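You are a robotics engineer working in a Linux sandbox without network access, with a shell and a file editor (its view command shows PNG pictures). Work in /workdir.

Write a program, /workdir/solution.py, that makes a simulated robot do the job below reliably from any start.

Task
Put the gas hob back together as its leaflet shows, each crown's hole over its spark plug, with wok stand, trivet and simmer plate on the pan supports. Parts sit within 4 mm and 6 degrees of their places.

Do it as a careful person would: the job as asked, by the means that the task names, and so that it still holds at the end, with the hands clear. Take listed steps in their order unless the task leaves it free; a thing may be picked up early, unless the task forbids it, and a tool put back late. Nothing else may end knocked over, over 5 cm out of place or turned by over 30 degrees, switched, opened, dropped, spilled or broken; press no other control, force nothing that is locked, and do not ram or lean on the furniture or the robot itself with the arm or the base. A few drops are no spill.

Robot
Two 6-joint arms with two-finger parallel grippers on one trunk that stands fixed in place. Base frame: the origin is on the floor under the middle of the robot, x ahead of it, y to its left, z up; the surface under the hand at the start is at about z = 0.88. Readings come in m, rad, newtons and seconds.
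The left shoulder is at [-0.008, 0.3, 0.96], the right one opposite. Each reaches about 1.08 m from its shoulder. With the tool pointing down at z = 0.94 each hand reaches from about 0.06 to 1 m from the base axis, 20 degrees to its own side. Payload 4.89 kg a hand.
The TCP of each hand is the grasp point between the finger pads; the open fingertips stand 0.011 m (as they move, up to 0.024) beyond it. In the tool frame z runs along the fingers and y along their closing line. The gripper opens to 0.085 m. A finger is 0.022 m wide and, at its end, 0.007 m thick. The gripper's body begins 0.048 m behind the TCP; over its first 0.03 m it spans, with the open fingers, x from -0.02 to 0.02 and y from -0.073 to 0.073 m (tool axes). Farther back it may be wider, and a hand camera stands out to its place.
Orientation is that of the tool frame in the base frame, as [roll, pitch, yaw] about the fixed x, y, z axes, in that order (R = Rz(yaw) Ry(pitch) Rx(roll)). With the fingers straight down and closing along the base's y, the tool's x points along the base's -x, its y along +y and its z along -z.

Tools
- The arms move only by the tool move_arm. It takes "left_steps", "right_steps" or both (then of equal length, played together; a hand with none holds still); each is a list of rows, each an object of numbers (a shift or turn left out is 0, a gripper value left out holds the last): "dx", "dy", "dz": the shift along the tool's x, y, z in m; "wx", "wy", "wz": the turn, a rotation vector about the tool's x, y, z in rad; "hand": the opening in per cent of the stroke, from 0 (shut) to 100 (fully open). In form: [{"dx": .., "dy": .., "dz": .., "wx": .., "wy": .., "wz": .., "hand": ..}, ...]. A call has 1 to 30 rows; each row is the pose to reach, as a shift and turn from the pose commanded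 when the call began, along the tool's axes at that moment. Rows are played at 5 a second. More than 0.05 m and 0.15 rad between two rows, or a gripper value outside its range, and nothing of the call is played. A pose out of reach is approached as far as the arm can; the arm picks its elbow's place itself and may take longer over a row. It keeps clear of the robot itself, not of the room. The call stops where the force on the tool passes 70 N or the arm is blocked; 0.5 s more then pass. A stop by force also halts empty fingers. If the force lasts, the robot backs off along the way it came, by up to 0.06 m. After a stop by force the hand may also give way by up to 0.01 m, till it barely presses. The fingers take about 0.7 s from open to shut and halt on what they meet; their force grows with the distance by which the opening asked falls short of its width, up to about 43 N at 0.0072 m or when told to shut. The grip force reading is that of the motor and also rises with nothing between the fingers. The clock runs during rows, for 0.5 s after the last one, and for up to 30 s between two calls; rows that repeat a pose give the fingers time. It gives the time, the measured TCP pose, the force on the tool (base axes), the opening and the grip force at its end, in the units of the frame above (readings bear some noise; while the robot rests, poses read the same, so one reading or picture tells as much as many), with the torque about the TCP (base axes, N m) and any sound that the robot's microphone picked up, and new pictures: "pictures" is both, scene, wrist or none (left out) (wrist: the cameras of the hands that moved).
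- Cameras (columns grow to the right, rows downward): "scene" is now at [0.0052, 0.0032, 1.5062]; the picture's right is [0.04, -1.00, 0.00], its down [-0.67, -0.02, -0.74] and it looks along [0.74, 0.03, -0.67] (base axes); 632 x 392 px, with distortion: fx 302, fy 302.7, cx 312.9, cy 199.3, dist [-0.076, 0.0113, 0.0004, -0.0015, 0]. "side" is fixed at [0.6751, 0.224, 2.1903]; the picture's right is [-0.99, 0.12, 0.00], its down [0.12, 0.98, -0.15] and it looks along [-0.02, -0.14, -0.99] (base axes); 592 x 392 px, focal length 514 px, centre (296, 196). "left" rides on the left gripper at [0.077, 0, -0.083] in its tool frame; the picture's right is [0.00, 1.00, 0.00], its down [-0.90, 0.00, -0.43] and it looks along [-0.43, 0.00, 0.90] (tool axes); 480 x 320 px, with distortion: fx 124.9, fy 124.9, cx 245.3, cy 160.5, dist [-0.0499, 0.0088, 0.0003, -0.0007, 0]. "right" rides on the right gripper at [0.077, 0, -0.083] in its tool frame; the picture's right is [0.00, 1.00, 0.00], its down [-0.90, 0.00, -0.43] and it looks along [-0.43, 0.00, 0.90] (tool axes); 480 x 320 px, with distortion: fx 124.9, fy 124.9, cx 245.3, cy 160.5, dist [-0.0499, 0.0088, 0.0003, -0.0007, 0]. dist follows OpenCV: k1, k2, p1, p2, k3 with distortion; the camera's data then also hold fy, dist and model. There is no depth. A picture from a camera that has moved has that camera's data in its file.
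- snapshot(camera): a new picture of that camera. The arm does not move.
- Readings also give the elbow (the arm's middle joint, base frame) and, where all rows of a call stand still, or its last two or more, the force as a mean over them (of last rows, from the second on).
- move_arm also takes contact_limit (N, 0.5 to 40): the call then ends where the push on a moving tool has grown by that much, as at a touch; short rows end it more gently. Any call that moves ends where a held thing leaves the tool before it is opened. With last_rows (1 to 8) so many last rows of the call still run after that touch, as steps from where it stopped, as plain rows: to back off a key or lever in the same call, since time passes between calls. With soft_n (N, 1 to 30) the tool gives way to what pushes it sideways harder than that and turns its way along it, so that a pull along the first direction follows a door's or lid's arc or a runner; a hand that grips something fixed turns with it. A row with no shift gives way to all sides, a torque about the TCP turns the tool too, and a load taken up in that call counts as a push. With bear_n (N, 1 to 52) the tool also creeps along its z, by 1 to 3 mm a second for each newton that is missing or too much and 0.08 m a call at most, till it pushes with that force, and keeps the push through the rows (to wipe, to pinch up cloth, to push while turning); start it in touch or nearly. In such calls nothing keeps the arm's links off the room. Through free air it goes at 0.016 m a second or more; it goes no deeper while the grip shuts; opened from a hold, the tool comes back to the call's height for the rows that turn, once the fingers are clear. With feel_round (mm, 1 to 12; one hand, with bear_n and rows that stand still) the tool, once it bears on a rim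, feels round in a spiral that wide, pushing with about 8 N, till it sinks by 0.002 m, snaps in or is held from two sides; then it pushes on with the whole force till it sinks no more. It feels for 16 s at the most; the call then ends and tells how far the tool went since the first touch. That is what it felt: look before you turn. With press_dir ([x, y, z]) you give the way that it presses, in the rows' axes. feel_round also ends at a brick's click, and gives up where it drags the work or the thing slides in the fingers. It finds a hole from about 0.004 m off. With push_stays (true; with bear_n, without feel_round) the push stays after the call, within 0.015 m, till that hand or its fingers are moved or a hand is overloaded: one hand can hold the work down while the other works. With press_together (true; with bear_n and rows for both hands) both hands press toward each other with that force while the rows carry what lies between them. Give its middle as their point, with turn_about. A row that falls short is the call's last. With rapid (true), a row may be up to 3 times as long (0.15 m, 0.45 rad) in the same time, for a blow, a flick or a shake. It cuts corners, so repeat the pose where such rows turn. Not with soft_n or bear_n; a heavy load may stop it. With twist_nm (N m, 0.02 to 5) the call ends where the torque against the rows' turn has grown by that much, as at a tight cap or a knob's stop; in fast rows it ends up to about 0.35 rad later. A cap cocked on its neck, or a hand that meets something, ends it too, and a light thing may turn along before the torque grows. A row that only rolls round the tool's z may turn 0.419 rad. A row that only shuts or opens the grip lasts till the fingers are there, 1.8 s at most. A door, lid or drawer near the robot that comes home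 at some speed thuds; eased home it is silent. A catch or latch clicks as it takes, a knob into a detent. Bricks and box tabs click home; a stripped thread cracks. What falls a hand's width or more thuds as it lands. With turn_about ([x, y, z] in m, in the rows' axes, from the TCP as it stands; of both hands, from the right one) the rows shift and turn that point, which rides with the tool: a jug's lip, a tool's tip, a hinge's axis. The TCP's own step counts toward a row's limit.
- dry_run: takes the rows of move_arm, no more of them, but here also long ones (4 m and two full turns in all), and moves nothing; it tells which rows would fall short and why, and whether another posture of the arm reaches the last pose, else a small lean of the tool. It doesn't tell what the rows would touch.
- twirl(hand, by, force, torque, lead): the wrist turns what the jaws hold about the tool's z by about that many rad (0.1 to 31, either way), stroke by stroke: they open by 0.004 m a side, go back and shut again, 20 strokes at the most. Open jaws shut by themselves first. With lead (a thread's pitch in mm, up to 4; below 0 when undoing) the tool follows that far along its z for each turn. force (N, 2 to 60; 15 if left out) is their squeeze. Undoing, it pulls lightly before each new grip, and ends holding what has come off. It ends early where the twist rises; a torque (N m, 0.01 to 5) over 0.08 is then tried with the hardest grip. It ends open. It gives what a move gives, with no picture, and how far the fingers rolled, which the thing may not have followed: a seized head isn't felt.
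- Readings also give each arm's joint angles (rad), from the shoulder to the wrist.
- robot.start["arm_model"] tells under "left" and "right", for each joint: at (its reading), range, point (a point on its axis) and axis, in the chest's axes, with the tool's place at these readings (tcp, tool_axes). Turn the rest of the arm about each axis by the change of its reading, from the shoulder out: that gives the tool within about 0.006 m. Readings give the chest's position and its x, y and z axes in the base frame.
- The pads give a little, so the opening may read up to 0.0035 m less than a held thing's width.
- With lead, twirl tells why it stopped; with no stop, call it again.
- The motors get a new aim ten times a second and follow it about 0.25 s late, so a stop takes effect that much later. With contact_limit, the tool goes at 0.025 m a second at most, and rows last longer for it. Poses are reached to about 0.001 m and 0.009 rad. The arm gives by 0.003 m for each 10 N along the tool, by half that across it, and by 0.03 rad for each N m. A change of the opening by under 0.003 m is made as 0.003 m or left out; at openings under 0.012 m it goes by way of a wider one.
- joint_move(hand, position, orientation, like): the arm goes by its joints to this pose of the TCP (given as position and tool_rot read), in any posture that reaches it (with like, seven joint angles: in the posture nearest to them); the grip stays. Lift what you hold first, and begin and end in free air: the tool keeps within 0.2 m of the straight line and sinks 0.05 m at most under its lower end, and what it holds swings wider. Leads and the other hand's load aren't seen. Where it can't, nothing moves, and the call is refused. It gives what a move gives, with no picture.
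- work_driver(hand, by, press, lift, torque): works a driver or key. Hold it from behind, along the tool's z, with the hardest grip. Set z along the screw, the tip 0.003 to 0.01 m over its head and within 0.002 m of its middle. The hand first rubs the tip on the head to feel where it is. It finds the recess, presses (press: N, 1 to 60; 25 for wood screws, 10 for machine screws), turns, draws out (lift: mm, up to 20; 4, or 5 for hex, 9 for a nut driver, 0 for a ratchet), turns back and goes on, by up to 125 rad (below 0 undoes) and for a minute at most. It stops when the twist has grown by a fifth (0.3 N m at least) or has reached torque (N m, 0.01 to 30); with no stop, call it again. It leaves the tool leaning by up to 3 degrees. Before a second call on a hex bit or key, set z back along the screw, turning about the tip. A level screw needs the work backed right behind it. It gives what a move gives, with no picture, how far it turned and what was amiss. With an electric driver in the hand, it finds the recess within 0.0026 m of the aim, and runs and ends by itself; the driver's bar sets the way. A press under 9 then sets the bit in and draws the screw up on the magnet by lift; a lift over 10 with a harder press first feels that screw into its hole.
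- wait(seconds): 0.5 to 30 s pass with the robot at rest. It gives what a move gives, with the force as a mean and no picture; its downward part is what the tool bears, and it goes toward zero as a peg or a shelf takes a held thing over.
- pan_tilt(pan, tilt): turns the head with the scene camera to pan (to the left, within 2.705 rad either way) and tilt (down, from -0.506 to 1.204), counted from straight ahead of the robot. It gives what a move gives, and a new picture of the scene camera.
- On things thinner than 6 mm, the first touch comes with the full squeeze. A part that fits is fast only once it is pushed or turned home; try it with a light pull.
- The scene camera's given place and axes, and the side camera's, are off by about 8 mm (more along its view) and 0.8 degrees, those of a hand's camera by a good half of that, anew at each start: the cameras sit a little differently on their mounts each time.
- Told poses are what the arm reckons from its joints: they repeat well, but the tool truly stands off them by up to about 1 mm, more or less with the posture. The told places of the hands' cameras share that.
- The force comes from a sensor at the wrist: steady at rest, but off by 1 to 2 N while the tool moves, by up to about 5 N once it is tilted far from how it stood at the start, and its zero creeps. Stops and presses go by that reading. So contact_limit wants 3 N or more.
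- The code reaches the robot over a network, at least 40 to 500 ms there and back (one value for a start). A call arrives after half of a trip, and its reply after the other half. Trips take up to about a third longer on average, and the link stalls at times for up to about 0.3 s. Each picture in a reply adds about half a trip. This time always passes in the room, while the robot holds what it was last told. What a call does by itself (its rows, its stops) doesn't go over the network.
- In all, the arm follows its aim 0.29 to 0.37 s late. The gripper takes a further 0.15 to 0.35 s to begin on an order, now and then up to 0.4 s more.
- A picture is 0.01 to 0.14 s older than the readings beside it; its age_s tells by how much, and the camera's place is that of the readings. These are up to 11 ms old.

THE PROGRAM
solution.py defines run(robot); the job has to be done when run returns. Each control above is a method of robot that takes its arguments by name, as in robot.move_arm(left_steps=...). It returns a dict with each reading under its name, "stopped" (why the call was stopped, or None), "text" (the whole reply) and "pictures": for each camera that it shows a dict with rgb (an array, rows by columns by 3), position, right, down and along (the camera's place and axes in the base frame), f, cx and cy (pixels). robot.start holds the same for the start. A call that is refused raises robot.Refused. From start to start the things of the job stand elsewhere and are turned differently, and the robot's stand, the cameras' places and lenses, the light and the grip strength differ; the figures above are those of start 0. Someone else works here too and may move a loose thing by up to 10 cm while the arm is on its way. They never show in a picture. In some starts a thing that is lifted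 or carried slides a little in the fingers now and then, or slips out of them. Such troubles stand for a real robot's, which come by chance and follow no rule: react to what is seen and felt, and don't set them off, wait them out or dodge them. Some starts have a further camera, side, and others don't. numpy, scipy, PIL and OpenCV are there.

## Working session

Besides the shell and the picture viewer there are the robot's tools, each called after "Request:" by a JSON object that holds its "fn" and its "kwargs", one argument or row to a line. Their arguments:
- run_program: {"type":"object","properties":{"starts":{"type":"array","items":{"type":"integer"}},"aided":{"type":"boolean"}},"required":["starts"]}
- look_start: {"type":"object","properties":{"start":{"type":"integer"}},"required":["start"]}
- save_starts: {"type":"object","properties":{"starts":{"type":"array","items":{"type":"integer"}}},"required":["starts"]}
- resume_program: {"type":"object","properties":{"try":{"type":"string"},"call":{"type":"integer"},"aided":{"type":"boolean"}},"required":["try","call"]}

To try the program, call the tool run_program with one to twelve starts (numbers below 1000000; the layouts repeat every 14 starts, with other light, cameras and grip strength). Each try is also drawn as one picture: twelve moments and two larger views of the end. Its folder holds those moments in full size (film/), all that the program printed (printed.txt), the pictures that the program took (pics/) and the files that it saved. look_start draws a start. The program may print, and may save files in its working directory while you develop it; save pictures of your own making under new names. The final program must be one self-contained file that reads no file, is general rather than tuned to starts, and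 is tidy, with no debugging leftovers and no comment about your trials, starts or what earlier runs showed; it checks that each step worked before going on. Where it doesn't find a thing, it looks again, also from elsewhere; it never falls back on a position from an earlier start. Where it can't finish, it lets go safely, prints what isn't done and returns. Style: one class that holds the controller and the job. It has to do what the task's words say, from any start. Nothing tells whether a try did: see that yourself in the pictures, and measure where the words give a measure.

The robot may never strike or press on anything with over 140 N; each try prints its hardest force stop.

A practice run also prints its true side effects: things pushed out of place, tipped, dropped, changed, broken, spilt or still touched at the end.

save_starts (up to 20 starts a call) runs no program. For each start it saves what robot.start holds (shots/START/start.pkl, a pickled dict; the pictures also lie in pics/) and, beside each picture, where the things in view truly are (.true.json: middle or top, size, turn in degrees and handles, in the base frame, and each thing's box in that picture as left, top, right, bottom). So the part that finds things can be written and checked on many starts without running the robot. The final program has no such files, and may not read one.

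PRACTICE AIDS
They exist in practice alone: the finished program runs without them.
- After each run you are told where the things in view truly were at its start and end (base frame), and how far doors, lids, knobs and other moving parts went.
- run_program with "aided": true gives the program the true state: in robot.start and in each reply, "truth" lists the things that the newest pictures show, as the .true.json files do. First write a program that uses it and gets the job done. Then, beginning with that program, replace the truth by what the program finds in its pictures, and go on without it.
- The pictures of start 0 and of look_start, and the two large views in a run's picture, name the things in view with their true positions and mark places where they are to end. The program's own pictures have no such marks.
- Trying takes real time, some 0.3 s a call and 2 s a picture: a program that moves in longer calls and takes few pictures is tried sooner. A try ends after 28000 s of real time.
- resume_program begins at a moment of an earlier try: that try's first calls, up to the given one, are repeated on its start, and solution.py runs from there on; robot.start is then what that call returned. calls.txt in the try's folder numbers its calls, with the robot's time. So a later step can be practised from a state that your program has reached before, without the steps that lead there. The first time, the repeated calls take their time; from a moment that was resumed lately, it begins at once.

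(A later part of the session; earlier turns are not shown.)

```bash
cd /workdir && wc -l src/*.py && cat src/a_head.py src/a_parts.py src/b_motion.py
```

```text
   96 src/a_head.py
  127 src/a_parts.py
  172 src/b_motion.py
  185 src/c_camera.py
  153 src/d_room.py
   68 src/e_find.py
  187 src/f_carry.py
  104 src/g_cap.py
  125 src/h_supports.py
   74 src/i_job.py
 1291 total
"""Puts the gas hob back together: crowns, caps, pan supports, then the accessories.

Places are given in the hob's frame: the origin is on the counter under the middle of the
glass, x points to the back, y to the left and z up. Lengths are in m, angles in rad.
"""
from contextlib import suppress
from itertools import product
from types import SimpleNamespace as Record

import cv2
import numpy as np
from scipy.interpolate import interp1d
from scipy.ndimage import distance_transform_edt, gaussian_filter1d, map_coordinates
from scipy.optimize import least_squares
from scipy.signal import fftconvolve
from scipy.spatial.transform import Rotation, Slerp

DEG = np.pi / 180
UP = np.array([0., 0., 1.])
HANDS = ('right', 'left')

# The robot.
COUNTER = .88
STROKE = .085
CAMERA_AT = np.array([.077, 0, -.083])
CAMERA_AXES = Rotation.from_matrix([[0, -.9027, -.4303], [1, 0, 0], [0, -.4303, .9027]]).as_matrix()
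PARK = {'right': (.35, -.6, 1.12), 'left': (.35, .62, 1.3)}

# The hob.
GLASS = np.array([.232, .288, .005])
CALIBRATION = ((.03, -.02, .17, -150, 0), (.08, .0, .26, -90, 0), (.0, -.06, .17, -45, 15),
               (.0, -.04, .17, 0, 0), (.15, -.15, .3, 0, -20), (.03, -.08, .24, 45, 15),
               (.07, -.04, .17, 90, 0), (.1, -.03, .22, 135, -10))
SURVEY = ((-.13, .42), (-.33, .42), (-.33, .65), (-.1, .68), (.13, .62), (.15, .42))
MAP_LOW, MAP_HIGH, MAP_PITCH = np.array([-.7, -.45]), np.array([.65, 1.1]), .003
TALL = .3


def rot(vector):
    return cv2.Rodrigues(np.array(vector, float))[0]


def rotvec(matrix):
    return Rotation.from_matrix(matrix).as_rotvec()


def spin(angle):
    return rot([0, 0, angle])


def toward(angle):
    """Level unit vectors at the given angles."""
    return np.stack([np.cos(angle), np.sin(angle), np.zeros_like(angle)], -1)


def wrap(angle, period=2 * np.pi):
    return (angle + period / 2) % period - period / 2


def at(point, z):
    return np.array([point[0], point[1], z])


def apart(a, b):
    """The level distance between two points."""
    return np.linalg.norm((np.asarray(a) - b)[..., :2], axis=-1)


def grounded(point):
    """The point of the glass or the counter that lies under a point."""
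    return at(point, GLASS[2] * (abs(point[:2]) < GLASS[:2]).all())


def down(heading, lean=0.):
    """Tool axes with the fingers down, leaning toward the heading that the camera faces."""
    return spin(heading) @ rot([0, -lean, 0]) @ np.diag([-1., 1., -1.])


def rolled(angle):
    """Tool axes with the camera at the back and the fingers swung from straight down to the right."""
    return rot([-angle, 0, 0]) @ down(0)


def tip_length(width):
    """How far the fingertips stand beyond the TCP at this opening."""
    return np.sqrt(.0571 ** 2 - (width / 2 - .005) ** 2) - .0325


def hand_boxes(width):
    """Low and high corners of the hand's left half in tool axes: pad, link, knuckle, body."""
    half, tip = width / 2, tip_length(width)
    return np.array([[(-.011, half, tip - .038), (.011, half + .007, tip)],
                     [(-.014, half - .002, tip - .062), (.014, half + .024, tip - .036)],
                     [(-.02, .7 * half, -.1), (.02, .058 + .35 * half, tip - .06)],
                     [(-.035, 0, -.24), (.035, .04, -.062)]])


def shape(radius, height, outline, tones, rings, bars=(), fold=0, sure=.2):
    """How a part looks from above, from sizes in mm and angles in degrees.

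    outline: the height and the radii of the circles by which it is spotted from afar.
    tones: bands as (inner radius, outer radius, darkest, lightest), the counter's tone being 1.
    rings: round edges as (radius, height, sign); the sign is 1 where it gets lighter outward.
    bars: radial marks that tell its turn, as (angle, from, to, height, half width, sign).
    fold: in how many turns it is the same, 0 if it is round. sure: the least match that counts.
    """
    edges = []
    for r, z, sign in rings:
        edges += [(u * r + z * UP, u, sign, False)
                  for u in toward(np.linspace(0, 2 * np.pi, int(12 + 1.2 * r), endpoint=False))]
    for angle, inner, outer, z, half, sign in bars:
        u, across = toward(np.array([angle, angle + 90]) * DEG)
        edges += [(u * r + z * UP + side * half * across, side * across, -sign, True)
                  for r in np.linspace(inner, outer, 10) for side in (1, -1)]
    points, outward, signs, marks = map(np.array, zip(*edges))
    return dict(radius=radius / 1e3, height=height / 1e3, outline=np.array(outline) / 1e3, tones=tones,
                pairs=np.stack([points - .9 * outward, points + .9 * outward]) / 1e3, signs=signs,
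                marks=marks, fold=fold, sure=sure)


def cap_shape(radius):
    return shape(radius, 5, (2, radius - .7), [(0, radius - 4, 0, .2)], [(radius - .25, 1.5, 1)], sure=.38)


def crown_marks(angle, inner, outer, z, half, rib_inner, rib_half):
    """The boxed hole for the spark plug, and the two ribs at a third of a turn from it."""
    return [(angle, inner, outer, z, .8, 1), (-angle, inner, outer, z, .8, 1), (0, outer - 7, outer, z, half, -1),
            (120, rib_inner, rib_inner + 6.5, z, rib_half, 1), (-120, rib_inner, rib_inner + 6.5, z, rib_half, 1)]


DIAGONALS = (45, 135, 225, 315)
SHAPES = {
    'wok ring': shape(65, 6, (2, 64, 33.3), [(0, 28, .75, 2), (38, 60, 0, .2)],
                      [(64.7, 1.5, 1), (32.8, 3, -1)], sure=.38),
    'large cap': cap_shape(49.5),
    'medium cap': cap_shape(37),
    'small cap': cap_shape(26.5),
    'wok cap': cap_shape(23.2),
    'small crown': shape(23.5, 20, (14, 23.2), [(0, 4, 0, .36), (7, 19, .3, .6)],
                         [(4.5, 17.5, 1), (14, 16, -1), (18, 19.5, 1), (23.5, 16, 0)],
                         crown_marks(15, 11, 21, 19, 3.5, 13, 1.4), 1),
    'medium crown': shape(32.5, 18, (14, 32), [(0, 4, 0, .36), (8, 28, .3, .6)],
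                          [(5.5, 15.5, 1), (24.5, 15, -1), (27, 17.5, 1), (32, 14.5, 0)],
                          crown_marks(12, 17, 30, 17.2, 4.5, 22, 1.6), 1),
    'large crown': shape(44.5, 17.4, (14, 44), [(0, 4, 0, .36), (10, 40, .3, .6)],
                         [(7.5, 16, 1), (36.5, 13, -1), (39, 17.5, 1), (44.5, 13.5, 0)],
                         crown_marks(8, 28, 42, 17.2, 4.2, 34, 1.8), 1),
    'wok crown': shape(62, 22, (14, 61.5), [(0, 57, .35, .65)],
                       [(4.5, 17, 1), (16.5, 22, 1), (40.5, 20, 1), (56.5, 22, 1), (61.5, 18.5, 0)],
                       [(a, 28, 38, 16, 9.3, -1) for a in (80, 200, 320)], 3),
    'trivet': shape(50.5, 16, (14, 50), [(0, 12, .6, 2), (44, 49, 0, .45)], [(50, 14, 0)],
                    [(a, 14, 40, 15, 2.6, 0) for a in DIAGONALS], 4, .28),
    'simmer plate': shape(70, 12, (11, 69.3), [(0, 55, .7, 1.05), (55, 66, .7, 1.05)],
                          [(r + side, 12, side) for r in (20, 35, 50) for side in (-1, 1)] + [(69.3, 11, 0)],
                          [(0, 62, 112, 19, 8.3, 0)], 1, .09),
    'wok stand': shape(76.5, 42, (22, 68.5, 76.7), [(0, 40, .7, 2), (60, 68, .45, .9), (82, 90, .7, 2)],
                       [(68.5, 23.5, 1), (76.7, 22, 0)],
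                       [(a, *prong, 2.5, 0) for a in DIAGONALS for prong in ((70, 78, 40), (60, 68, 29))], 4, .17),
}
SEATED_SHAPES = {'wok ring': shape(65, 6, (), (), [(35, 3, -1)])}


def hold(width, opening, tip, squeeze=0, release=None, radius=0, bearings=range(0, 360, 10),
         leans=(0, 8, -8, 15, -15, 22, -22), inset=4, wedge=0):
    """How a part is gripped, from sizes in mm and angles in degrees.

    The fingers close along a radius, on the point at that radius and one of the bearings, with
    their low corner at the height tip and that point inset from the corner. A part too wide for
    them is wedged between the open fingers by pushing that much deeper, and squeezed out again.
    """
    corners = []
    for bearing, side, lean in product(bearings, (90, -90) if radius else (90,), leans):
        R = down((bearing + side) * DEG, lean * DEG)
        corner = np.array([11 * np.sign(lean), 0, 1e3 * tip_length(width / 1e3)])
        middle = corner - [inset * np.sign(lean), 0, 0]
        corners.append((3e-5 * abs(lean), at(radius * toward(bearing * DEG) - R @ middle, tip - R[2] @ corner) / 1e3, R))
    return Record(width=width / 1e3, opening=opening / 1e3, squeeze=squeeze / 1e3, tip=tip / 1e3,
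                  release=(release or opening) / 1e3, wedge=wedge / 1e3, poses=corners)


def duty(burner, seat, hold, angle=0, slack=2, after=None, covers=None):
    """Where a part belongs: over which point, at what height (mm) and turn (degrees).

    slack: how much higher it may come to rest. covers: the crown that it hides when it sits right.
    """
    return dict(goal=at(burner, seat / 1e3), goal_angle=angle * DEG, hold=hold, slack=slack / 1e3,
                after=after, covers=covers)


WOK, MEDIUM, LARGE, SMALL = np.array([(-.0751, .1633), (.1258, .1505), (.1236, -.162), (-.077, -.1625)])
THERMOCOUPLES = (SMALL + (.021, -.018), MEDIUM + (.025, -.028), LARGE + (.034, -.033))
SIDES = [side + shift for side in (0, 90, 180, 270) for shift in (-8, 0, 8)]
CROWNS = {
    'small crown': duty(SMALL, 7, hold(47.7, 57, 9), -15.6),
    'medium crown': duty(MEDIUM, 11, hold(64.8, 74, 8), -28),
    'large crown': duty(LARGE, 11, hold(85, 85, 14, release=78, leans=(10, -10, 16, -16), inset=13, wedge=23), -21),
    'wok crown': duty(WOK, 13, hold(40, 52, 16, leans=(0, 8, -8)), -87),
}
CAPS = {
    'small cap': duty(SMALL, 26, hold(53.1, 60, .5, 49), slack=1.2, covers='small crown'),
    'medium cap': duty(MEDIUM, 28, hold(74.1, 81, .5, 70), slack=1.2, covers='medium crown'),
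    'wok ring': duty(WOK, 33, hold(32.4, 42, .5, 24, 38, radius=49.5, leans=(0,)), slack=1.2),
    'wok cap': duty(WOK, 33, hold(46.5, 53.5, .5, 42.5, 50, leans=(0,)), slack=1.2, after='wok ring'),
}
LARGE_CAP = {'large cap': duty(LARGE, 28, hold(4.5, 28, 0, bearings=()), covers='large crown')}
ACCESSORIES = {
    'simmer plate': duty(LARGE, 45, hold(55, 66, 12.8, radius=87, bearings=(0,), leans=(0,)), 136),
    'trivet': duty(SMALL, 45, hold(8.7, 24, 7, radius=46, bearings=SIDES, leans=(0, 10, -10))),
    'wok stand': duty(WOK + (.0017, .0058), 46, hold(9.6, 28, 8, radius=71.5, bearings=SIDES, leans=(0, 10, -10)), -1),
}
DUTIES = {**CROWNS, **CAPS, **LARGE_CAP, **ACCESSORIES}

# The pan supports: half their length and width between the bars' middles, and where they belong.
# handles: where the top bar is free to be gripped. pinches: two bars that cross, each as a point for
# the fingertips and the hand's heading; the second lies by the centre of mass.
FRAME = np.array([.1975, .134])
CROSSBAR = .017
SUPPORTS = {
    'left pan support': dict(goal=np.array([.0245, .1205, 0]), goal_angle=-DEG, handles=(0, -.015, -.03, -.045, -.07),
                             pinches=(((.04, .035, .039), 0), ((CROSSBAR, .005, .009), -90))),
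    'right pan support': dict(goal=np.array([.024, -.1623, 0]), goal_angle=0., handles=(.024,),
                              pinches=(((CROSSBAR, .075, .009), -90), ((-.004, 0, .038), 0))),
}

class HobJob:
    """The controller and the job. A step that fails raises RuntimeError and is tried again."""

    def __init__(self, robot):
        self.robot = robot
        self.reply = robot.start
        self.troubles = (RuntimeError, robot.Refused)
        chest, axes = np.array(self.reply['chest position']), np.array(self.reply['chest axes']).T
        self.arms = {}
        for hand in HANDS:
            model, used = robot.start['arm_model'][hand], [0, 1, 3, 4, 5, 6]
            self.arms[hand] = Record(
                home=np.array(model['at'])[used], limits=np.array(model['range'])[used],
                points=np.array(model['point'])[used] @ axes.T + chest,
                axes=np.array(model['axis'])[used] @ axes.T,
                tcp=axes @ model['tcp'] + chest, tool=axes @ np.array(model['tool_axes']).T,
                origin=COUNTER * UP, yaw=0., mount=np.zeros(6), calibrated=False, parked=False,
                aim=None, beyond=[])
        self.table = self.grid(MAP_LOW, MAP_HIGH, MAP_PITCH, 0)
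        self.worktop = (abs(self.table[..., 0] + .06) < .38) & (abs(self.table[..., 1] - .53) < .22)
        self.heights = np.zeros(self.worktop.shape)
        self.parts = {name: Record(name=name, place=None, angle=0., done=False, stops=0, failures=0,
                                   **SHAPES[name], **DUTIES[name]) for name in SHAPES}
        self.supports = [Record(name=name, place=None, angle=0., done=False, failures=0, **SUPPORTS[name])
                         for name in SUPPORTS]
        self.hand, self.held, self.way = 'right', None, None
        self.surveyed = []

    # ------------------------------------------------------------------ kinematics

    def to_base(self, hand, p, R):
        arm = self.arms[hand]
        return arm.origin + spin(arm.yaw) @ p, spin(arm.yaw) @ R

    def to_hob(self, hand, p, R):
        arm = self.arms[hand]
        return (np.asarray(p) - arm.origin) @ spin(arm.yaw), spin(-arm.yaw) @ R

    def base_pose(self, hand):
        return (np.array(self.reply[hand + '_position'], float),
                Rotation.from_euler('xyz', self.reply[hand + '_tool_rot']).as_matrix())

    def pose(self, hand):
        return self.to_hob(hand, *self.base_pose(hand))

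    def width(self, hand):
        return self.reply[hand + '_grip_width']

    def force(self, hand):
        return np.array(self.reply[hand + '_ft_force']) @ spin(self.arms[hand].yaw)

    def joints(self, hand):
        return np.array(self.reply[hand + '_joint angles'])[[0, 1, 3, 4, 5, 6]]

    def chain(self, hand, q):
        """The tool's pose and the joints' points and axes at these angles, in the base frame."""
        arm = self.arms[hand]
        t, R, points, axes = np.zeros(3), np.eye(3), [], []
        for point, axis, turn in zip(arm.points, arm.axes, q - arm.home):
            points.append(R @ point + t)
            axes.append(R @ axis)
            step = rot(axis * turn)
            t, R = t + R @ (point - step @ point), R @ step
        return R @ arm.tcp + t, R @ arm.tool, np.array(points), np.array(axes)

    def solve(self, hand, p, R, margin=0.):
        """Joint angles for a pose in the arm's usual posture, or None if it is out of reach."""
        arm = self.arms[hand]
        if any(np.linalg.norm(p - spot) < .02 and np.trace(R.T @ axes) > 2.8 for spot, axes in arm.beyond):
            return None
        p, R = self.to_base(hand, p, R)
        q = arm.home.copy()
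        low, high = arm.limits.T.copy()
        low[[2, 4]], high[0] = (.15 + margin, .15), 1.13 - margin / 2
        misses = [np.inf] * 4
        for _ in range(40):
            t, tool, points, axes = self.chain(hand, q)
            error = np.r_[p - t, .3 * np.cross(tool[:, 2], R[:, 2])]
            misses.append(np.linalg.norm(error))
            if misses[-1] > .9 * misses[-5]:
                break
            if misses[-1] < 5e-4:
                roll = np.arctan2(np.cross(tool[:, 0], R[:, 0]) @ axes[5], tool[:, 0] @ R[:, 0])
                q[5] = wrap(q[5] + roll)
                return q if abs(q[5]) < high[5] - .03 - margin / 2 else None
            swing = axes[:5] - np.outer(axes[:5] @ tool[:, 2], tool[:, 2])
            J = np.hstack([np.cross(axes[:5], t - points[:5]), .3 * swing])
            step = np.linalg.solve(J @ J.T + 1e-4 * np.eye(5), J @ error)
            q[:5] = np.clip(q[:5] + step / max(1, abs(step).max() / .5), low[:5], high[:5])
        return None

    # ------------------------------------------------------------------ motion

    def play(self, hand, poses, width=None, pressing=False, **options):
        """Runs the tool through the poses and tells why it stopped early, if it did.

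        Rows count from the measured pose, or while pressing from the pose last aimed at.
        """
        arm = self.arms[hand]
        arm.parked = False
        p0, R0 = arm.aim if pressing else self.pose(hand)
        rows = []
        for p, R in poses:
            numbers = np.r_[(p - p0) @ R0, rotvec(R0.T @ R)].tolist()
            rows.append(dict(zip(('dx', 'dy', 'dz', 'wx', 'wy', 'wz'), numbers)))
            if width is not None:
                rows[-1]['hand'] = float(np.clip(100 * width / STROKE, 0, 100))
        self.reply = self.robot.move_arm(**{hand + '_steps': rows}, **options)
        arm.aim = self.pose(hand) if self.reply['stopped'] else poses[-1]
        return self.reply['stopped']

    def swing(self, hand, p, R0, R):
        """The tool's axes as a function of the share of a turn, the way round that the wrist allows."""
        if np.allclose(R0, R, atol=.03):
            return Slerp([0, 1], Rotation.from_matrix([R0, R]))
        q0, q1 = self.joints(hand), self.solve(hand, p, R)
        if q1 is None:
            raise RuntimeError(f'a pose is out of reach of the {hand} arm')
        if abs(q1 - q0).max() < 1:
            return Slerp([0, 1], Rotation.from_matrix([R0, R]))
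        shares = np.linspace(0, 1, 13)
        turns = [self.to_hob(hand, *self.chain(hand, q0 + s * (q1 - q0))[:2])[1] for s in shares[1:-1]]
        return Slerp(shares, Rotation.from_matrix([R0, *turns, R]))

    def follow(self, hand, points, turns, width=None, step=.04, turn=.13, pressing=False, **options):
        """Follows a finely sampled path and tells whether a touch that was asked for ended it."""
        effort = np.maximum(np.linalg.norm(np.diff(points, axis=0), axis=1) / step,
                            (turns[:-1].inv() * turns[1:]).magnitude() / turn)
        clock = np.r_[0, np.cumsum(effort + 1e-9)]
        ticks = np.linspace(0, clock[-1], int(clock[-1]) + 2)[1:]
        poses = list(zip(interp1d(clock, points, axis=0)(ticks), Slerp(clock, turns)(ticks).as_matrix()))
        poses += [poses[-1]] * (2 if 'pictures' in options else 1)
        count = 1 + (len(poses) - 1) // 30
        for k, piece in enumerate(np.array_split(np.arange(len(poses)), count)):
            settings = {key: options[key] for key in options if key != 'pictures' or k == count - 1}
            stopped = self.play(hand, [poses[i] for i in piece], width, pressing or k > 0, **settings)
            if stopped and 'contact_limit' in options and 'changed by' in stopped:
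                return True
            if stopped:
                raise RuntimeError(stopped)
        if not pressing and np.linalg.norm(self.pose(hand)[0] - points[-1]) > .015:
            self.arms[hand].beyond.append(poses[-1])
            raise RuntimeError(f'the {hand} arm fell short')
        return False

    def move(self, hand, p, R=None, width=None, pressing=False, **options):
        """Moves in a straight line."""
        p0, R0 = self.arms[hand].aim if pressing else self.pose(hand)
        shares = np.linspace(0, 1, 25)
        turns = self.swing(hand, p, R0, R0 if R is None else R)(shares)
        return self.follow(hand, p0 + np.outer(shares, p - p0), turns, width, pressing=pressing, **options)

    def touch(self, hand, p, limit=4, step=.002):
        """Moves slowly toward p and tells whether something was met on the way."""
        return self.move(hand, p, step=step, contact_limit=limit)

    def descend(self, hand, p, step=.004):
        """Goes down to p with care; what stops the fingers on the way is entered in the height map."""
        if self.touch(hand, p, step=step) and self.pose(hand)[0][2] > p[2] + .002:
            self.note_obstacle(hand)

    def rise(self, hand, z, step=.04):
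        p, R = self.pose(hand)
        if p[2] < z:
            self.move(hand, at(p, z), R, step=step)

    def grip(self, hand, width):
        """Drives the fingers to an opening and gives the opening that they reach."""
        self.play(hand, [self.arms[hand].aim] * 4, width, pressing=True)
        return self.width(hand)
```

```bash
cd /workdir && cat src/c_camera.py src/d_room.py src/e_find.py
```

```text
    # ------------------------------------------------------------------ cameras

    def view(self, name):
        """The named camera's picture in the last reply, with what is needed to measure in it."""
        picture = self.reply['pictures'][name]
        rgb = np.asarray(picture['rgb'], np.float32)
        view = Record(
            rgb=rgb, gray=rgb.mean(2), tone=(rgb / (.9 * np.percentile(rgb, 90, axis=(0, 1)))).min(2).astype(np.float32),
            hand=name if name in HANDS else None,
            focal=np.array([picture['f'], picture.get('fy', picture['f'])]),
            centre=np.array([picture['cx'], picture['cy']]) - .5,
            lens=np.array(picture.get('dist', np.zeros(5)), float), free=np.ones(rgb.shape[:2], np.float32))
        if view.hand:
            view.pose = self.base_pose(name)
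            view.free = self.past_the_hand(view, self.width(name))
        else:
            axes = np.column_stack([picture[key] for key in ('right', 'down', 'along')])
            view.pose = np.array(picture['position'], float), Rotation.from_matrix(axes).as_matrix()
        return view

    def past_the_hand(self, view, width):
        """1 for the pixels of a hand camera that do not show the hand itself, else 0."""
        rows, columns = view.gray.shape
        pixels = np.dstack(np.meshgrid(np.arange(1.5, columns, 4), np.arange(1.5, rows, 4)))
        flat = cv2.undistortPoints(((pixels - view.centre) / view.focal).reshape(-1, 1, 2), np.eye(3), view.lens)
        rays = np.c_[flat[:, 0], np.ones(len(flat))] @ CAMERA_AXES.T
        rays[:, 1] = abs(rays[:, 1]) + 1e-9
        free = np.ones(len(rays), bool)
        for low, high in hand_boxes(width):
            a, b = (low - .004 - CAMERA_AT) / rays, (high + .004 - CAMERA_AT) / rays
            enter, leave = np.minimum(a, b).max(1), np.maximum(a, b).min(1)
            free &= (enter > leave) | (leave < 0)
        free = cv2.resize(free.reshape(pixels.shape[:2]).astype(np.float32), (columns, rows))
        return (free > .99).astype(np.float32)

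    def look(self, hand, p, R, width=None):
        self.move(hand, p, R, width, pictures='wrist')
        return self.view(hand)

    def camera(self, view):
        """Where the camera of a view was, and its axes."""
        p, R = self.to_hob(view.hand or 'right', *view.pose)
        if view.hand:
            mount = self.arms[view.hand].mount
            p, R = p + R @ (CAMERA_AT + mount[:3]), R @ CAMERA_AXES @ rot(mount[3:])
        return p, R

    def project(self, view, points):
        p, R = self.camera(view)
        seen = (points - p) @ R
        depth = np.maximum(seen[..., 2], 1e-3)
        x, y = seen[..., 0] / depth, seen[..., 1] / depth
        r, (k1, k2, p1, p2, k3) = x * x + y * y, view.lens
        gain = 1 + r * (k1 + r * (k2 + r * k3))
        pixels = np.stack([x * gain + 2 * p1 * x * y + p2 * (r + 2 * x * x),
                           y * gain + 2 * p2 * x * y + p1 * (r + 2 * y * y)], -1) * view.focal + view.centre
        pixels[r > 6] = -99
        return pixels

    def sample(self, view, points, image=None):
        """What a view shows at a table of points; NaN where it does not show them."""
        pixels = self.project(view, points).astype(np.float32)
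        values = cv2.remap(view.gray if image is None else image, pixels, None, cv2.INTER_LINEAR)
        values[cv2.remap(view.free, pixels, None, cv2.INTER_LINEAR) < .99] = np.nan
        return values

    @staticmethod
    def grid(low, high, pitch, z):
        x, y = np.meshgrid(*(np.arange(a, b + pitch / 2, pitch) for a, b in zip(low, high)), indexing='ij')
        return np.dstack([x, y, np.full_like(x, z)])

    @staticmethod
    def blend(layers, share=.5):
        """The quantile over the layers of those that hold a value at a place."""
        ranked = np.sort(layers, axis=0)
        count = np.isfinite(ranked).sum(0)
        rank = np.round(share * np.maximum(count - 1, 0)).astype(int)
        return np.take_along_axis(ranked, rank[None], 0)[0]

    def edges(self, view, points, outward, reach):
        """The strongest dark-to-light edge within reach (pixels) of each point of an outline.

        Gives its pixel, the outward direction in the picture, and whether there is one.
        """
        pixels = self.project(view, points)
        along = self.project(view, points + 1e-3 * np.cross(UP, outward)) - pixels
        across = along[:, ::-1] * [-1, 1] / (np.linalg.norm(along, axis=1)[:, None] + 1e-9)
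        across *= np.sign((across * (self.project(view, points + 1e-3 * outward) - pixels)).sum(1))[:, None]
        shifts = np.arange(-reach - 2, reach + 2.1, .25)
        line = (pixels[:, None] + across[:, None] * shifts[:, None]).transpose(2, 0, 1)[::-1]
        slope = 4 * gaussian_filter1d(map_coordinates(view.gray, line, order=1), 2.5, order=1)
        peak, row = slope[:, 8:-8].argmax(1) + 8, np.arange(len(points))
        a, b, c = slope[row, peak - 1], slope[row, peak], slope[row, peak + 1]
        found = (b >= np.maximum(a, c)) & (b > 10) & (map_coordinates(view.free, line, order=1).min(1) > .99)
        shift = shifts[peak] + .125 * (a - c) / np.minimum(a - 2 * b + c, -1e-6)
        return pixels + across * shift[:, None], across, found

    # ------------------------------------------------------------------ the hob's frame

    def spot_hob(self, views):
        """Sets both arms' frames roughly, from the dark rectangle of the glass."""
        for arm in self.arms.values():
            arm.origin, arm.yaw = COUNTER * UP, 0.
        table = self.grid((-1.3, -1.3), (1.3, 1.3), .01, GLASS[2])
        light = self.blend([self.sample(v, table) / np.percentile(v.gray, 85) for v in views])
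        dark = np.nan_to_num(np.clip((.35 - light) / .15, -1, 1))
        stamp, best = self.grid((-.42, -.42), (.42, .42), .01, 0), (-np.inf,)
        for yaw in np.arange(-90, 90, 1.5) * DEG:
            outside = (abs(stamp @ spin(yaw)) - GLASS)[..., :2].max(2)
            inner, border = outside < 0, abs(outside - .02) < .02
            rim = abs(outside + .02) < .02
            kernel = (inner / inner.sum() + rim / rim.sum()) / 2 - border / border.sum()
            score = cv2.filter2D(dark.astype(np.float32), -1, kernel)
            best = max(best, (score.max(), yaw, tuple(table.reshape(-1, 3)[score.argmax()])))
        score, yaw, middle = best
        if toward(yaw) @ middle < 0:
            yaw += np.pi
        for arm in self.arms.values():
            arm.origin, arm.yaw = at(middle, COUNTER), yaw
        return score > 1

    def find_hob(self):
        views = [self.view(name) for name in ('scene', *HANDS)]
        for pan in (-.5, 0, -1, .5, None):
            if self.spot_hob(views):
                return
            if pan is not None:
                self.reply = self.robot.pan_tilt(pan=pan, tilt=.7)
                views.append(self.view('scene'))
        raise RuntimeError('the hob is not in sight')

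    def fit_glass(self, hand, views):
        """Fits the camera's mount and the arm's frame to the glass's edges; gives the misfit."""
        arm = self.arms[hand]
        run = np.linspace(-.96, .96, 50)[:, None]
        outward = np.repeat(toward(np.arange(4) * np.pi / 2), 50, 0)
        outline = (outward + np.tile(run, (4, 1)) * np.cross(UP, outward)) * GLASS

        def settle(x):
            arm.mount, arm.origin, arm.yaw = x[:6], at(x[6:8], arm.origin[2]), x[8]

        def silhouette(view):
            behind = ((outline - self.camera(view)[0]) * outward).sum(1) > 0
            return outline + np.outer(behind, GLASS[2] * UP)

        def misfit(x):
            settle(x)
            parts = [((self.project(view, points) - pixels) * across).sum(1) - x[9]
                     for view, points, pixels, across in marks]
            return np.concatenate(parts + [x[:6] * 30])

        x = np.r_[arm.mount, arm.origin[:2], arm.yaw, 0]
        for reach in (16, 8, 3, 2):
            marks = []
            for view in views:
                points = silhouette(view)
                pixels, across, found = self.edges(view, points, outward, reach)
                marks.append((view, points[found], pixels[found], across[found]))
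            fit = least_squares(misfit, x, loss='cauchy', f_scale=reach / 6, x_scale='jac')
            x = fit.x
            settle(x)
        return np.median(abs(fit.fun)) if len(fit.fun) > 40 * len(views) else np.inf

    def calibrate(self, hand):
        """Feels the height of the glass and looks at its front left corner from all sides."""
        arm = self.arms[hand]
        corner = GLASS * [-1, 1, 0]
        spot = corner + [.04, -.04, 0]
        self.move(hand, at(spot, .2), down(0), STROKE)
        self.move(hand, at(spot, .045), down(0), 0)
        if not self.touch(hand, at(spot, .015)):
            raise RuntimeError('the glass is not where it was seen')
        arm.origin = arm.origin + UP * (self.pose(hand)[0][2] - tip_length(0) - GLASS[2])
        self.rise(hand, .1)
        views = []
        for x, y, z, heading, lean in CALIBRATION:
            R = down(heading * DEG, lean * DEG)
            p = corner + [x, y, z] - R @ CAMERA_AT
            if self.solve(hand, p, R, .1) is not None:
                views.append(self.look(hand, p, R, STROKE))
        if self.fit_glass(hand, views) > .4:
            raise RuntimeError('the edges of the glass are not clear')
        arm.calibrated = True
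        return views

    # ------------------------------------------------------------------ obstacles and routes

    def bare(self, view):
        """1 for the pixels that look like the empty counter: light, pale and smooth."""
        counter = np.nanpercentile(self.sample(view, self.table[::4, ::4], view.rgb)[self.worktop[::4, ::4]], 65, axis=0)
        tone = cv2.GaussianBlur(view.rgb / counter.astype(np.float32), (0, 0), 1)
        light = tone.mean(2)
        plain = (light > .55) & (np.ptp(tone, axis=2) < .15 * light) & (np.hypot(*np.gradient(light)) < .04)
        return cv2.erode(plain.astype(np.float32), np.ones((3, 3)))

    def map_obstacles(self, views):
        """Carves a height map: space is free where the counter or a known part is seen through it."""
        x, y = self.table[..., 0], self.table[..., 1]
        aisle = (x < -.44) & (y < .76) | (x < -.22) & (y < .36) | (x < GLASS[0] + .012) & (y < GLASS[1] + .012)
        known = aisle.copy()
        for part in self.parts.values():
            if part.place is not None:
                known |= apart(self.table, part.place) < part.radius + .012 + part.height / 2
        floors = [(known | (self.sample(v, self.table, self.bare(v)) > .5)).astype(np.float32) for v in views]
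        levels = np.r_[np.arange(0, .05, .005), np.arange(.05, .161, .01)]
        self.heights = np.zeros_like(x)
        for z, above in zip(levels, np.r_[levels[1:], TALL]):
            through = 0
            for view, floor in zip(views, floors):
                eye = self.camera(view)[0]
                gain, (row, column) = eye[2] / max(eye[2] - z, .02), (eye[:2] - MAP_LOW) / MAP_PITCH
                warp = np.array([[gain, 0, column * (1 - gain)], [0, gain, row * (1 - gain)]])
                through = through + cv2.warpAffine(floor, warp, floor.shape[::-1], flags=cv2.WARP_INVERSE_MAP)
            self.heights[(through < 1.5) & (self.heights >= z - .011)] = above
        disc = cv2.getStructuringElement(cv2.MORPH_ELLIPSE, (9, 9))
        bulk = cv2.morphologyEx(self.heights, cv2.MORPH_OPEN, disc)
        tall = cv2.dilate(bulk, disc)
        self.heights = np.where(tall > .11, tall, np.minimum(self.heights, np.clip(bulk, .03, .06)))
        self.heights[aisle] = 0
        self.heights[(x > .34) | (y < -GLASS[1] - .04) & (x > -GLASS[0])] = TALL

    def relief(self, without=None):
        """The height map with the hob and the known parts on it; the bare counter lies at -1.

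        For handling a part, that part is left out, and so are those it may have to rest on.
        """
        heights = np.where(self.heights > 0, self.heights, -1)
        heights[(abs(self.table) < GLASS).all(2)] = GLASS[2]
        for probe in THERMOCOUPLES:
            heights[apart(self.table, at(probe, 0)) < .006] = .026
        for part in self.parts.values():
            if part is not without and part.place is not None and not (without and part.done):
                inside = apart(self.table, part.place) < part.radius
                heights[inside] = np.maximum(heights[inside], part.place[2] + part.height)
        return heights

    def note_obstacle(self, hand):
        """Enters in the height map that something stands under the fingertips, and ends the step."""
        (p, R), width = self.pose(hand), self.width(hand)
        for side in (1, -1):
            tip = p + R @ [0, side * (width / 2 + .004), tip_length(width)]
            near = apart(self.table, tip) < .005
            self.heights[near] = np.maximum(self.heights[near], tip[2])
        raise RuntimeError('something is in the way of the fingers')

    @staticmethod
    def cloud(width, count):
        """Points of the hand in tool axes, blurred the more the farther they are from the fingertips."""
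        random = np.random.default_rng(0)
        camera = [(.03, 0, -.11), (.1, .025, -.065)]
        clouds = []
        for (low, high), blur in zip([*hand_boxes(width), camera], (.002, .005, .01, .01, .01)):
            points = random.uniform(low, high, (count, 3)) + random.normal(0, blur, (count, 3)) * [1, 1, 0]
            points[:, 2] = high[2] - (high[2] - points[:, 2]) ** 2 / (high[2] - low[2])
            clouds += [points, points * [-1 if high[0] == -low[0] else 1, -1, 1]]
        return np.vstack(clouds)

    @staticmethod
    def crowding(heights, points):
        """The share of the points that lie under the height map."""
        cell = np.clip(np.round((points[..., :2] - MAP_LOW) / MAP_PITCH).astype(int), 0, np.array(heights.shape) - 1)
        return np.clip((heights[cell[..., 0], cell[..., 1]] - points[..., 2]) / .002, 0, 1).mean()

    def travel(self, hand, p, R, width=None, clear=.075, load=None, **options):
        """Goes up, across by the freest way with the fingertips that high, and down to the pose."""
        p0, R0 = self.pose(hand)
        swing = self.swing(hand, p, R0, R)
        heights, cloud = self.relief(), self.cloud(max(self.width(hand), width or 0), 30)
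        if load is not None:
            cloud = np.vstack([cloud, load])
        shares, routes = np.linspace(0, 1, 31), []
        for level in clear + tip_length(0) + np.array([0, .035, .07]):
            first, last = (at(end, max(end[2], level)) for end in (p0, p))
            vias = [(first + last) / 2, at(first, last[2]), at(last, first[2])]
            vias += list(self.grid((-.3, -.05), (.1, .55), .15, max(first[2], last[2])).reshape(-1, 3))
            for via, (early, late) in product(vias, ((0, 1), (0, .5), (.5, 1), (.3, .7))):
                points = interp1d([0, .5, 1], [first, via, last], axis=0)(shares)
                turns = swing(np.clip((shares - early) / (late - early), 0, 1))
                swept = points[:, None] + cloud @ turns.as_matrix().transpose(0, 2, 1)
                cost = np.linalg.norm(np.diff([p0, first, via, last, p], axis=0), axis=1).sum() - .01 * (late - early)
                if load is not None:
                    cost += 3 * np.mean((points[:, 0] < -GLASS[0]) & (points[:, 1] < GLASS[1] + .06))
                routes.append((cost + 300 * self.crowding(heights, swept), points, turns))
        for _, points, turns in sorted(routes, key=lambda route: route[0]):
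            if all(self.solve(hand, points[k], turns[k].as_matrix()) is not None for k in (15, 8, 22)):
                return self.follow(hand, np.vstack([p0, points, p]), turns[np.r_[0, :31, 30]], width, **options)
        raise RuntimeError(f'no way leads the {hand} arm there')

    def park(self, hand):
        if not self.arms[hand].parked:
            self.travel(hand, *self.to_hob(hand, PARK[hand], down(0)))
            self.arms[hand].parked = True

    def reach(self, hand, p, R):
        """Joint angles for a pose that the arm can take with ease, coming from above; else None."""
        q = self.solve(hand, p, R, .1)
        return q if q is not None and (p[2] > .12 or self.solve(hand, at(p, .12), R, .1) is not None) else None

    def freest(self, hand, poses, width, without=None):
        """The cost and the index of the reachable pose that keeps the hand clearest of things."""
        heights, cloud = self.relief(without), self.cloud(width, 300)
        roll, best = self.joints(hand)[5], (np.inf, None)
        costs = [self.crowding(heights, p + cloud @ R.T) for p, R in poses]
        for k in np.argsort(costs):
            q = self.reach(hand, *poses[k]) if costs[k] < best[0] else None
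            if q is not None:
                best = min(best, (costs[k] + 2e-4 * abs(q[5] - roll), k))
        return best

    def hover(self, hand, poses, width, without=None, above=.02, **options):
        """Goes to a point above the freest of the poses, and gives that pose."""
        k = self.freest(hand, poses, width, without)[1]
        if k is None:
            raise RuntimeError(f'a pose is out of reach of the {hand} arm')
        p, R = poses[k]
        self.travel(hand, p + above * UP, R, width, **options)
        return p, R

    def look_down(self, hand, eye, leans=(0, 15), headings=np.arange(-180, 180, 15)):
        """Takes a picture with the hand's camera at the eye; None if the arm cannot get it there."""
        for lean in leans:
            poses = [(eye - R @ CAMERA_AT, R) for R in (down(a * DEG, lean * DEG) for a in headings)]
            cost, k = self.freest(hand, poses, STROKE)
            if cost < .003:
                self.travel(hand, *poses[k], STROKE, clear=.06, pictures='wrist')
                return self.view(hand)
        return None

    def use(self, hand):
        """Gets the other arm out of the way, and this one calibrated."""
        for other in HANDS:
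            if other != hand:
                self.park(other)
        self.hand = hand
        if not self.arms[hand].calibrated:
            self.travel(hand, np.array([-.25, .3, .25]), down(0))
            self.surveyed += self.calibrate(hand)


    # ------------------------------------------------------------------ finding the parts

    def spot(self, part, views, low, high):
        """The best few places for the part in a region, going by its outline and tones."""
        pitch, (z, *radii) = .002, part.outline
        table = self.grid(np.subtract(low, part.radius), np.add(high, part.radius), pitch, z)
        layers = np.array([self.sample(view, table, view.tone) for view in views])
        field = []
        for layer in layers:
            gx, gy = np.gradient(cv2.GaussianBlur(layer, (5, 5), .7))
            steepest = np.maximum(cv2.dilate(np.nan_to_num(np.hypot(gx, gy)), np.ones((5, 5))), .02)
            slope = (gx + 1j * gy) / steepest
            field.append((slope * abs(slope)) ** 2)
        field = np.nansum(field, 0) / np.maximum(np.isfinite(field).sum(0), 1)
        stamp = self.grid((-.08, -.08), (.08, .08), pitch, 0) @ [1, 1j, 0]
        ring = sum(np.exp(-.5 * ((abs(stamp) - r) / .001) ** 2) for r in radii)
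        score = fftconvolve(field, ring / ring.sum() * np.exp(-2j * np.angle(stamp)), 'same').real
        tone = self.blend(layers)
        for inner, outer, darkest, lightest in part.tones:
            band = 1. * (abs(abs(stamp) * 1e3 - (inner + outer) / 2) <= (outer - inner) / 2)
            mean = (fftconvolve(np.nan_to_num(tone), band, 'same')
                    / np.maximum(fftconvolve(np.isfinite(tone), band, 'same'), .5))
            score -= 2 * abs(mean - np.clip(mean, darkest, lightest))
        for other in self.parts.values():
            if other is not part and other.place is not None and other.place[2] < GLASS[2]:
                score[apart(table, other.place) < other.radius + part.radius - .012] = -1
        places = []
        for _ in range(5):
            place = table.reshape(-1, 3)[score.argmax()]
            places.append((score.max(), grounded(place)))
            score[apart(table, place) < .012] = -1
        return places

    def contrast(self, views, points, signs):
        """How well edges show in the views. A row of points holds their insides, then their outsides."""
        inside, outside = np.split(np.array([self.sample(v, points, v.tone) for v in views]), 2, axis=2)
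        rise = (outside - inside) / np.sqrt(abs(outside - inside) + .03)
        seen = np.maximum(np.isfinite(rise).sum((0, 2)), .6 * rise[:, 0].size)
        return np.nansum(np.where(signs == 0, abs(rise), rise * signs), (0, 2)) / seen

    def match(self, part, views, places, angles, chosen=slice(None)):
        """How well the part's edges show in the views, for each of its trial poses."""
        pairs = part.pairs[:, chosen].reshape(-1, 3)
        turned = np.exp(1j * angles)[:, None] * (pairs @ [1, 1j, 0])
        points = np.dstack([turned.real, turned.imag, np.broadcast_to(pairs[:, 2], turned.shape)])
        return self.contrast(views, points + places[:, None], part.signs[chosen])

    def fit(self, part, views, place):
        """The match, place and turn of the part, from a guess within some 6 mm."""
        for span, pitch in ((.0075, .0015), (.0015, .0005)):
            places = self.grid(place[:2] - span, place[:2] + span, pitch, place[2]).reshape(-1, 3)
            place = places[self.match(part, views, places, np.zeros(len(places)), ~part.marks).argmax()]
        angle = 0.
        if part.fold:
            angles = np.arange(0, 360 / part.fold, 1.5) * DEG
            angle = angles[self.match(part, views, np.tile(place, (len(angles), 1)), angles, part.marks).argmax()]
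        steps = np.stack(np.meshgrid(*[[0, -1, 1]] * 3), -1).reshape(-1, 3)
        for size in np.repeat([.0006, .0003], 4):
            places, angles = place + steps * [size, size, 0], angle + steps[:, 2] * size / .03
            scores = self.match(part, views, places, angles)
            place, angle = places[scores.argmax()], angles[scores.argmax()]
        return scores.max(), place, angle

    def search(self, part, views, low, high):
        """The best fit of the part in a region of the counter."""
        fits = [(rough, self.fit(part, views, place)) for rough, place in self.spot(part, views, low, high)]
        return max(fits, key=lambda pair: pair[0] / 2 + pair[1][0])[1]
```

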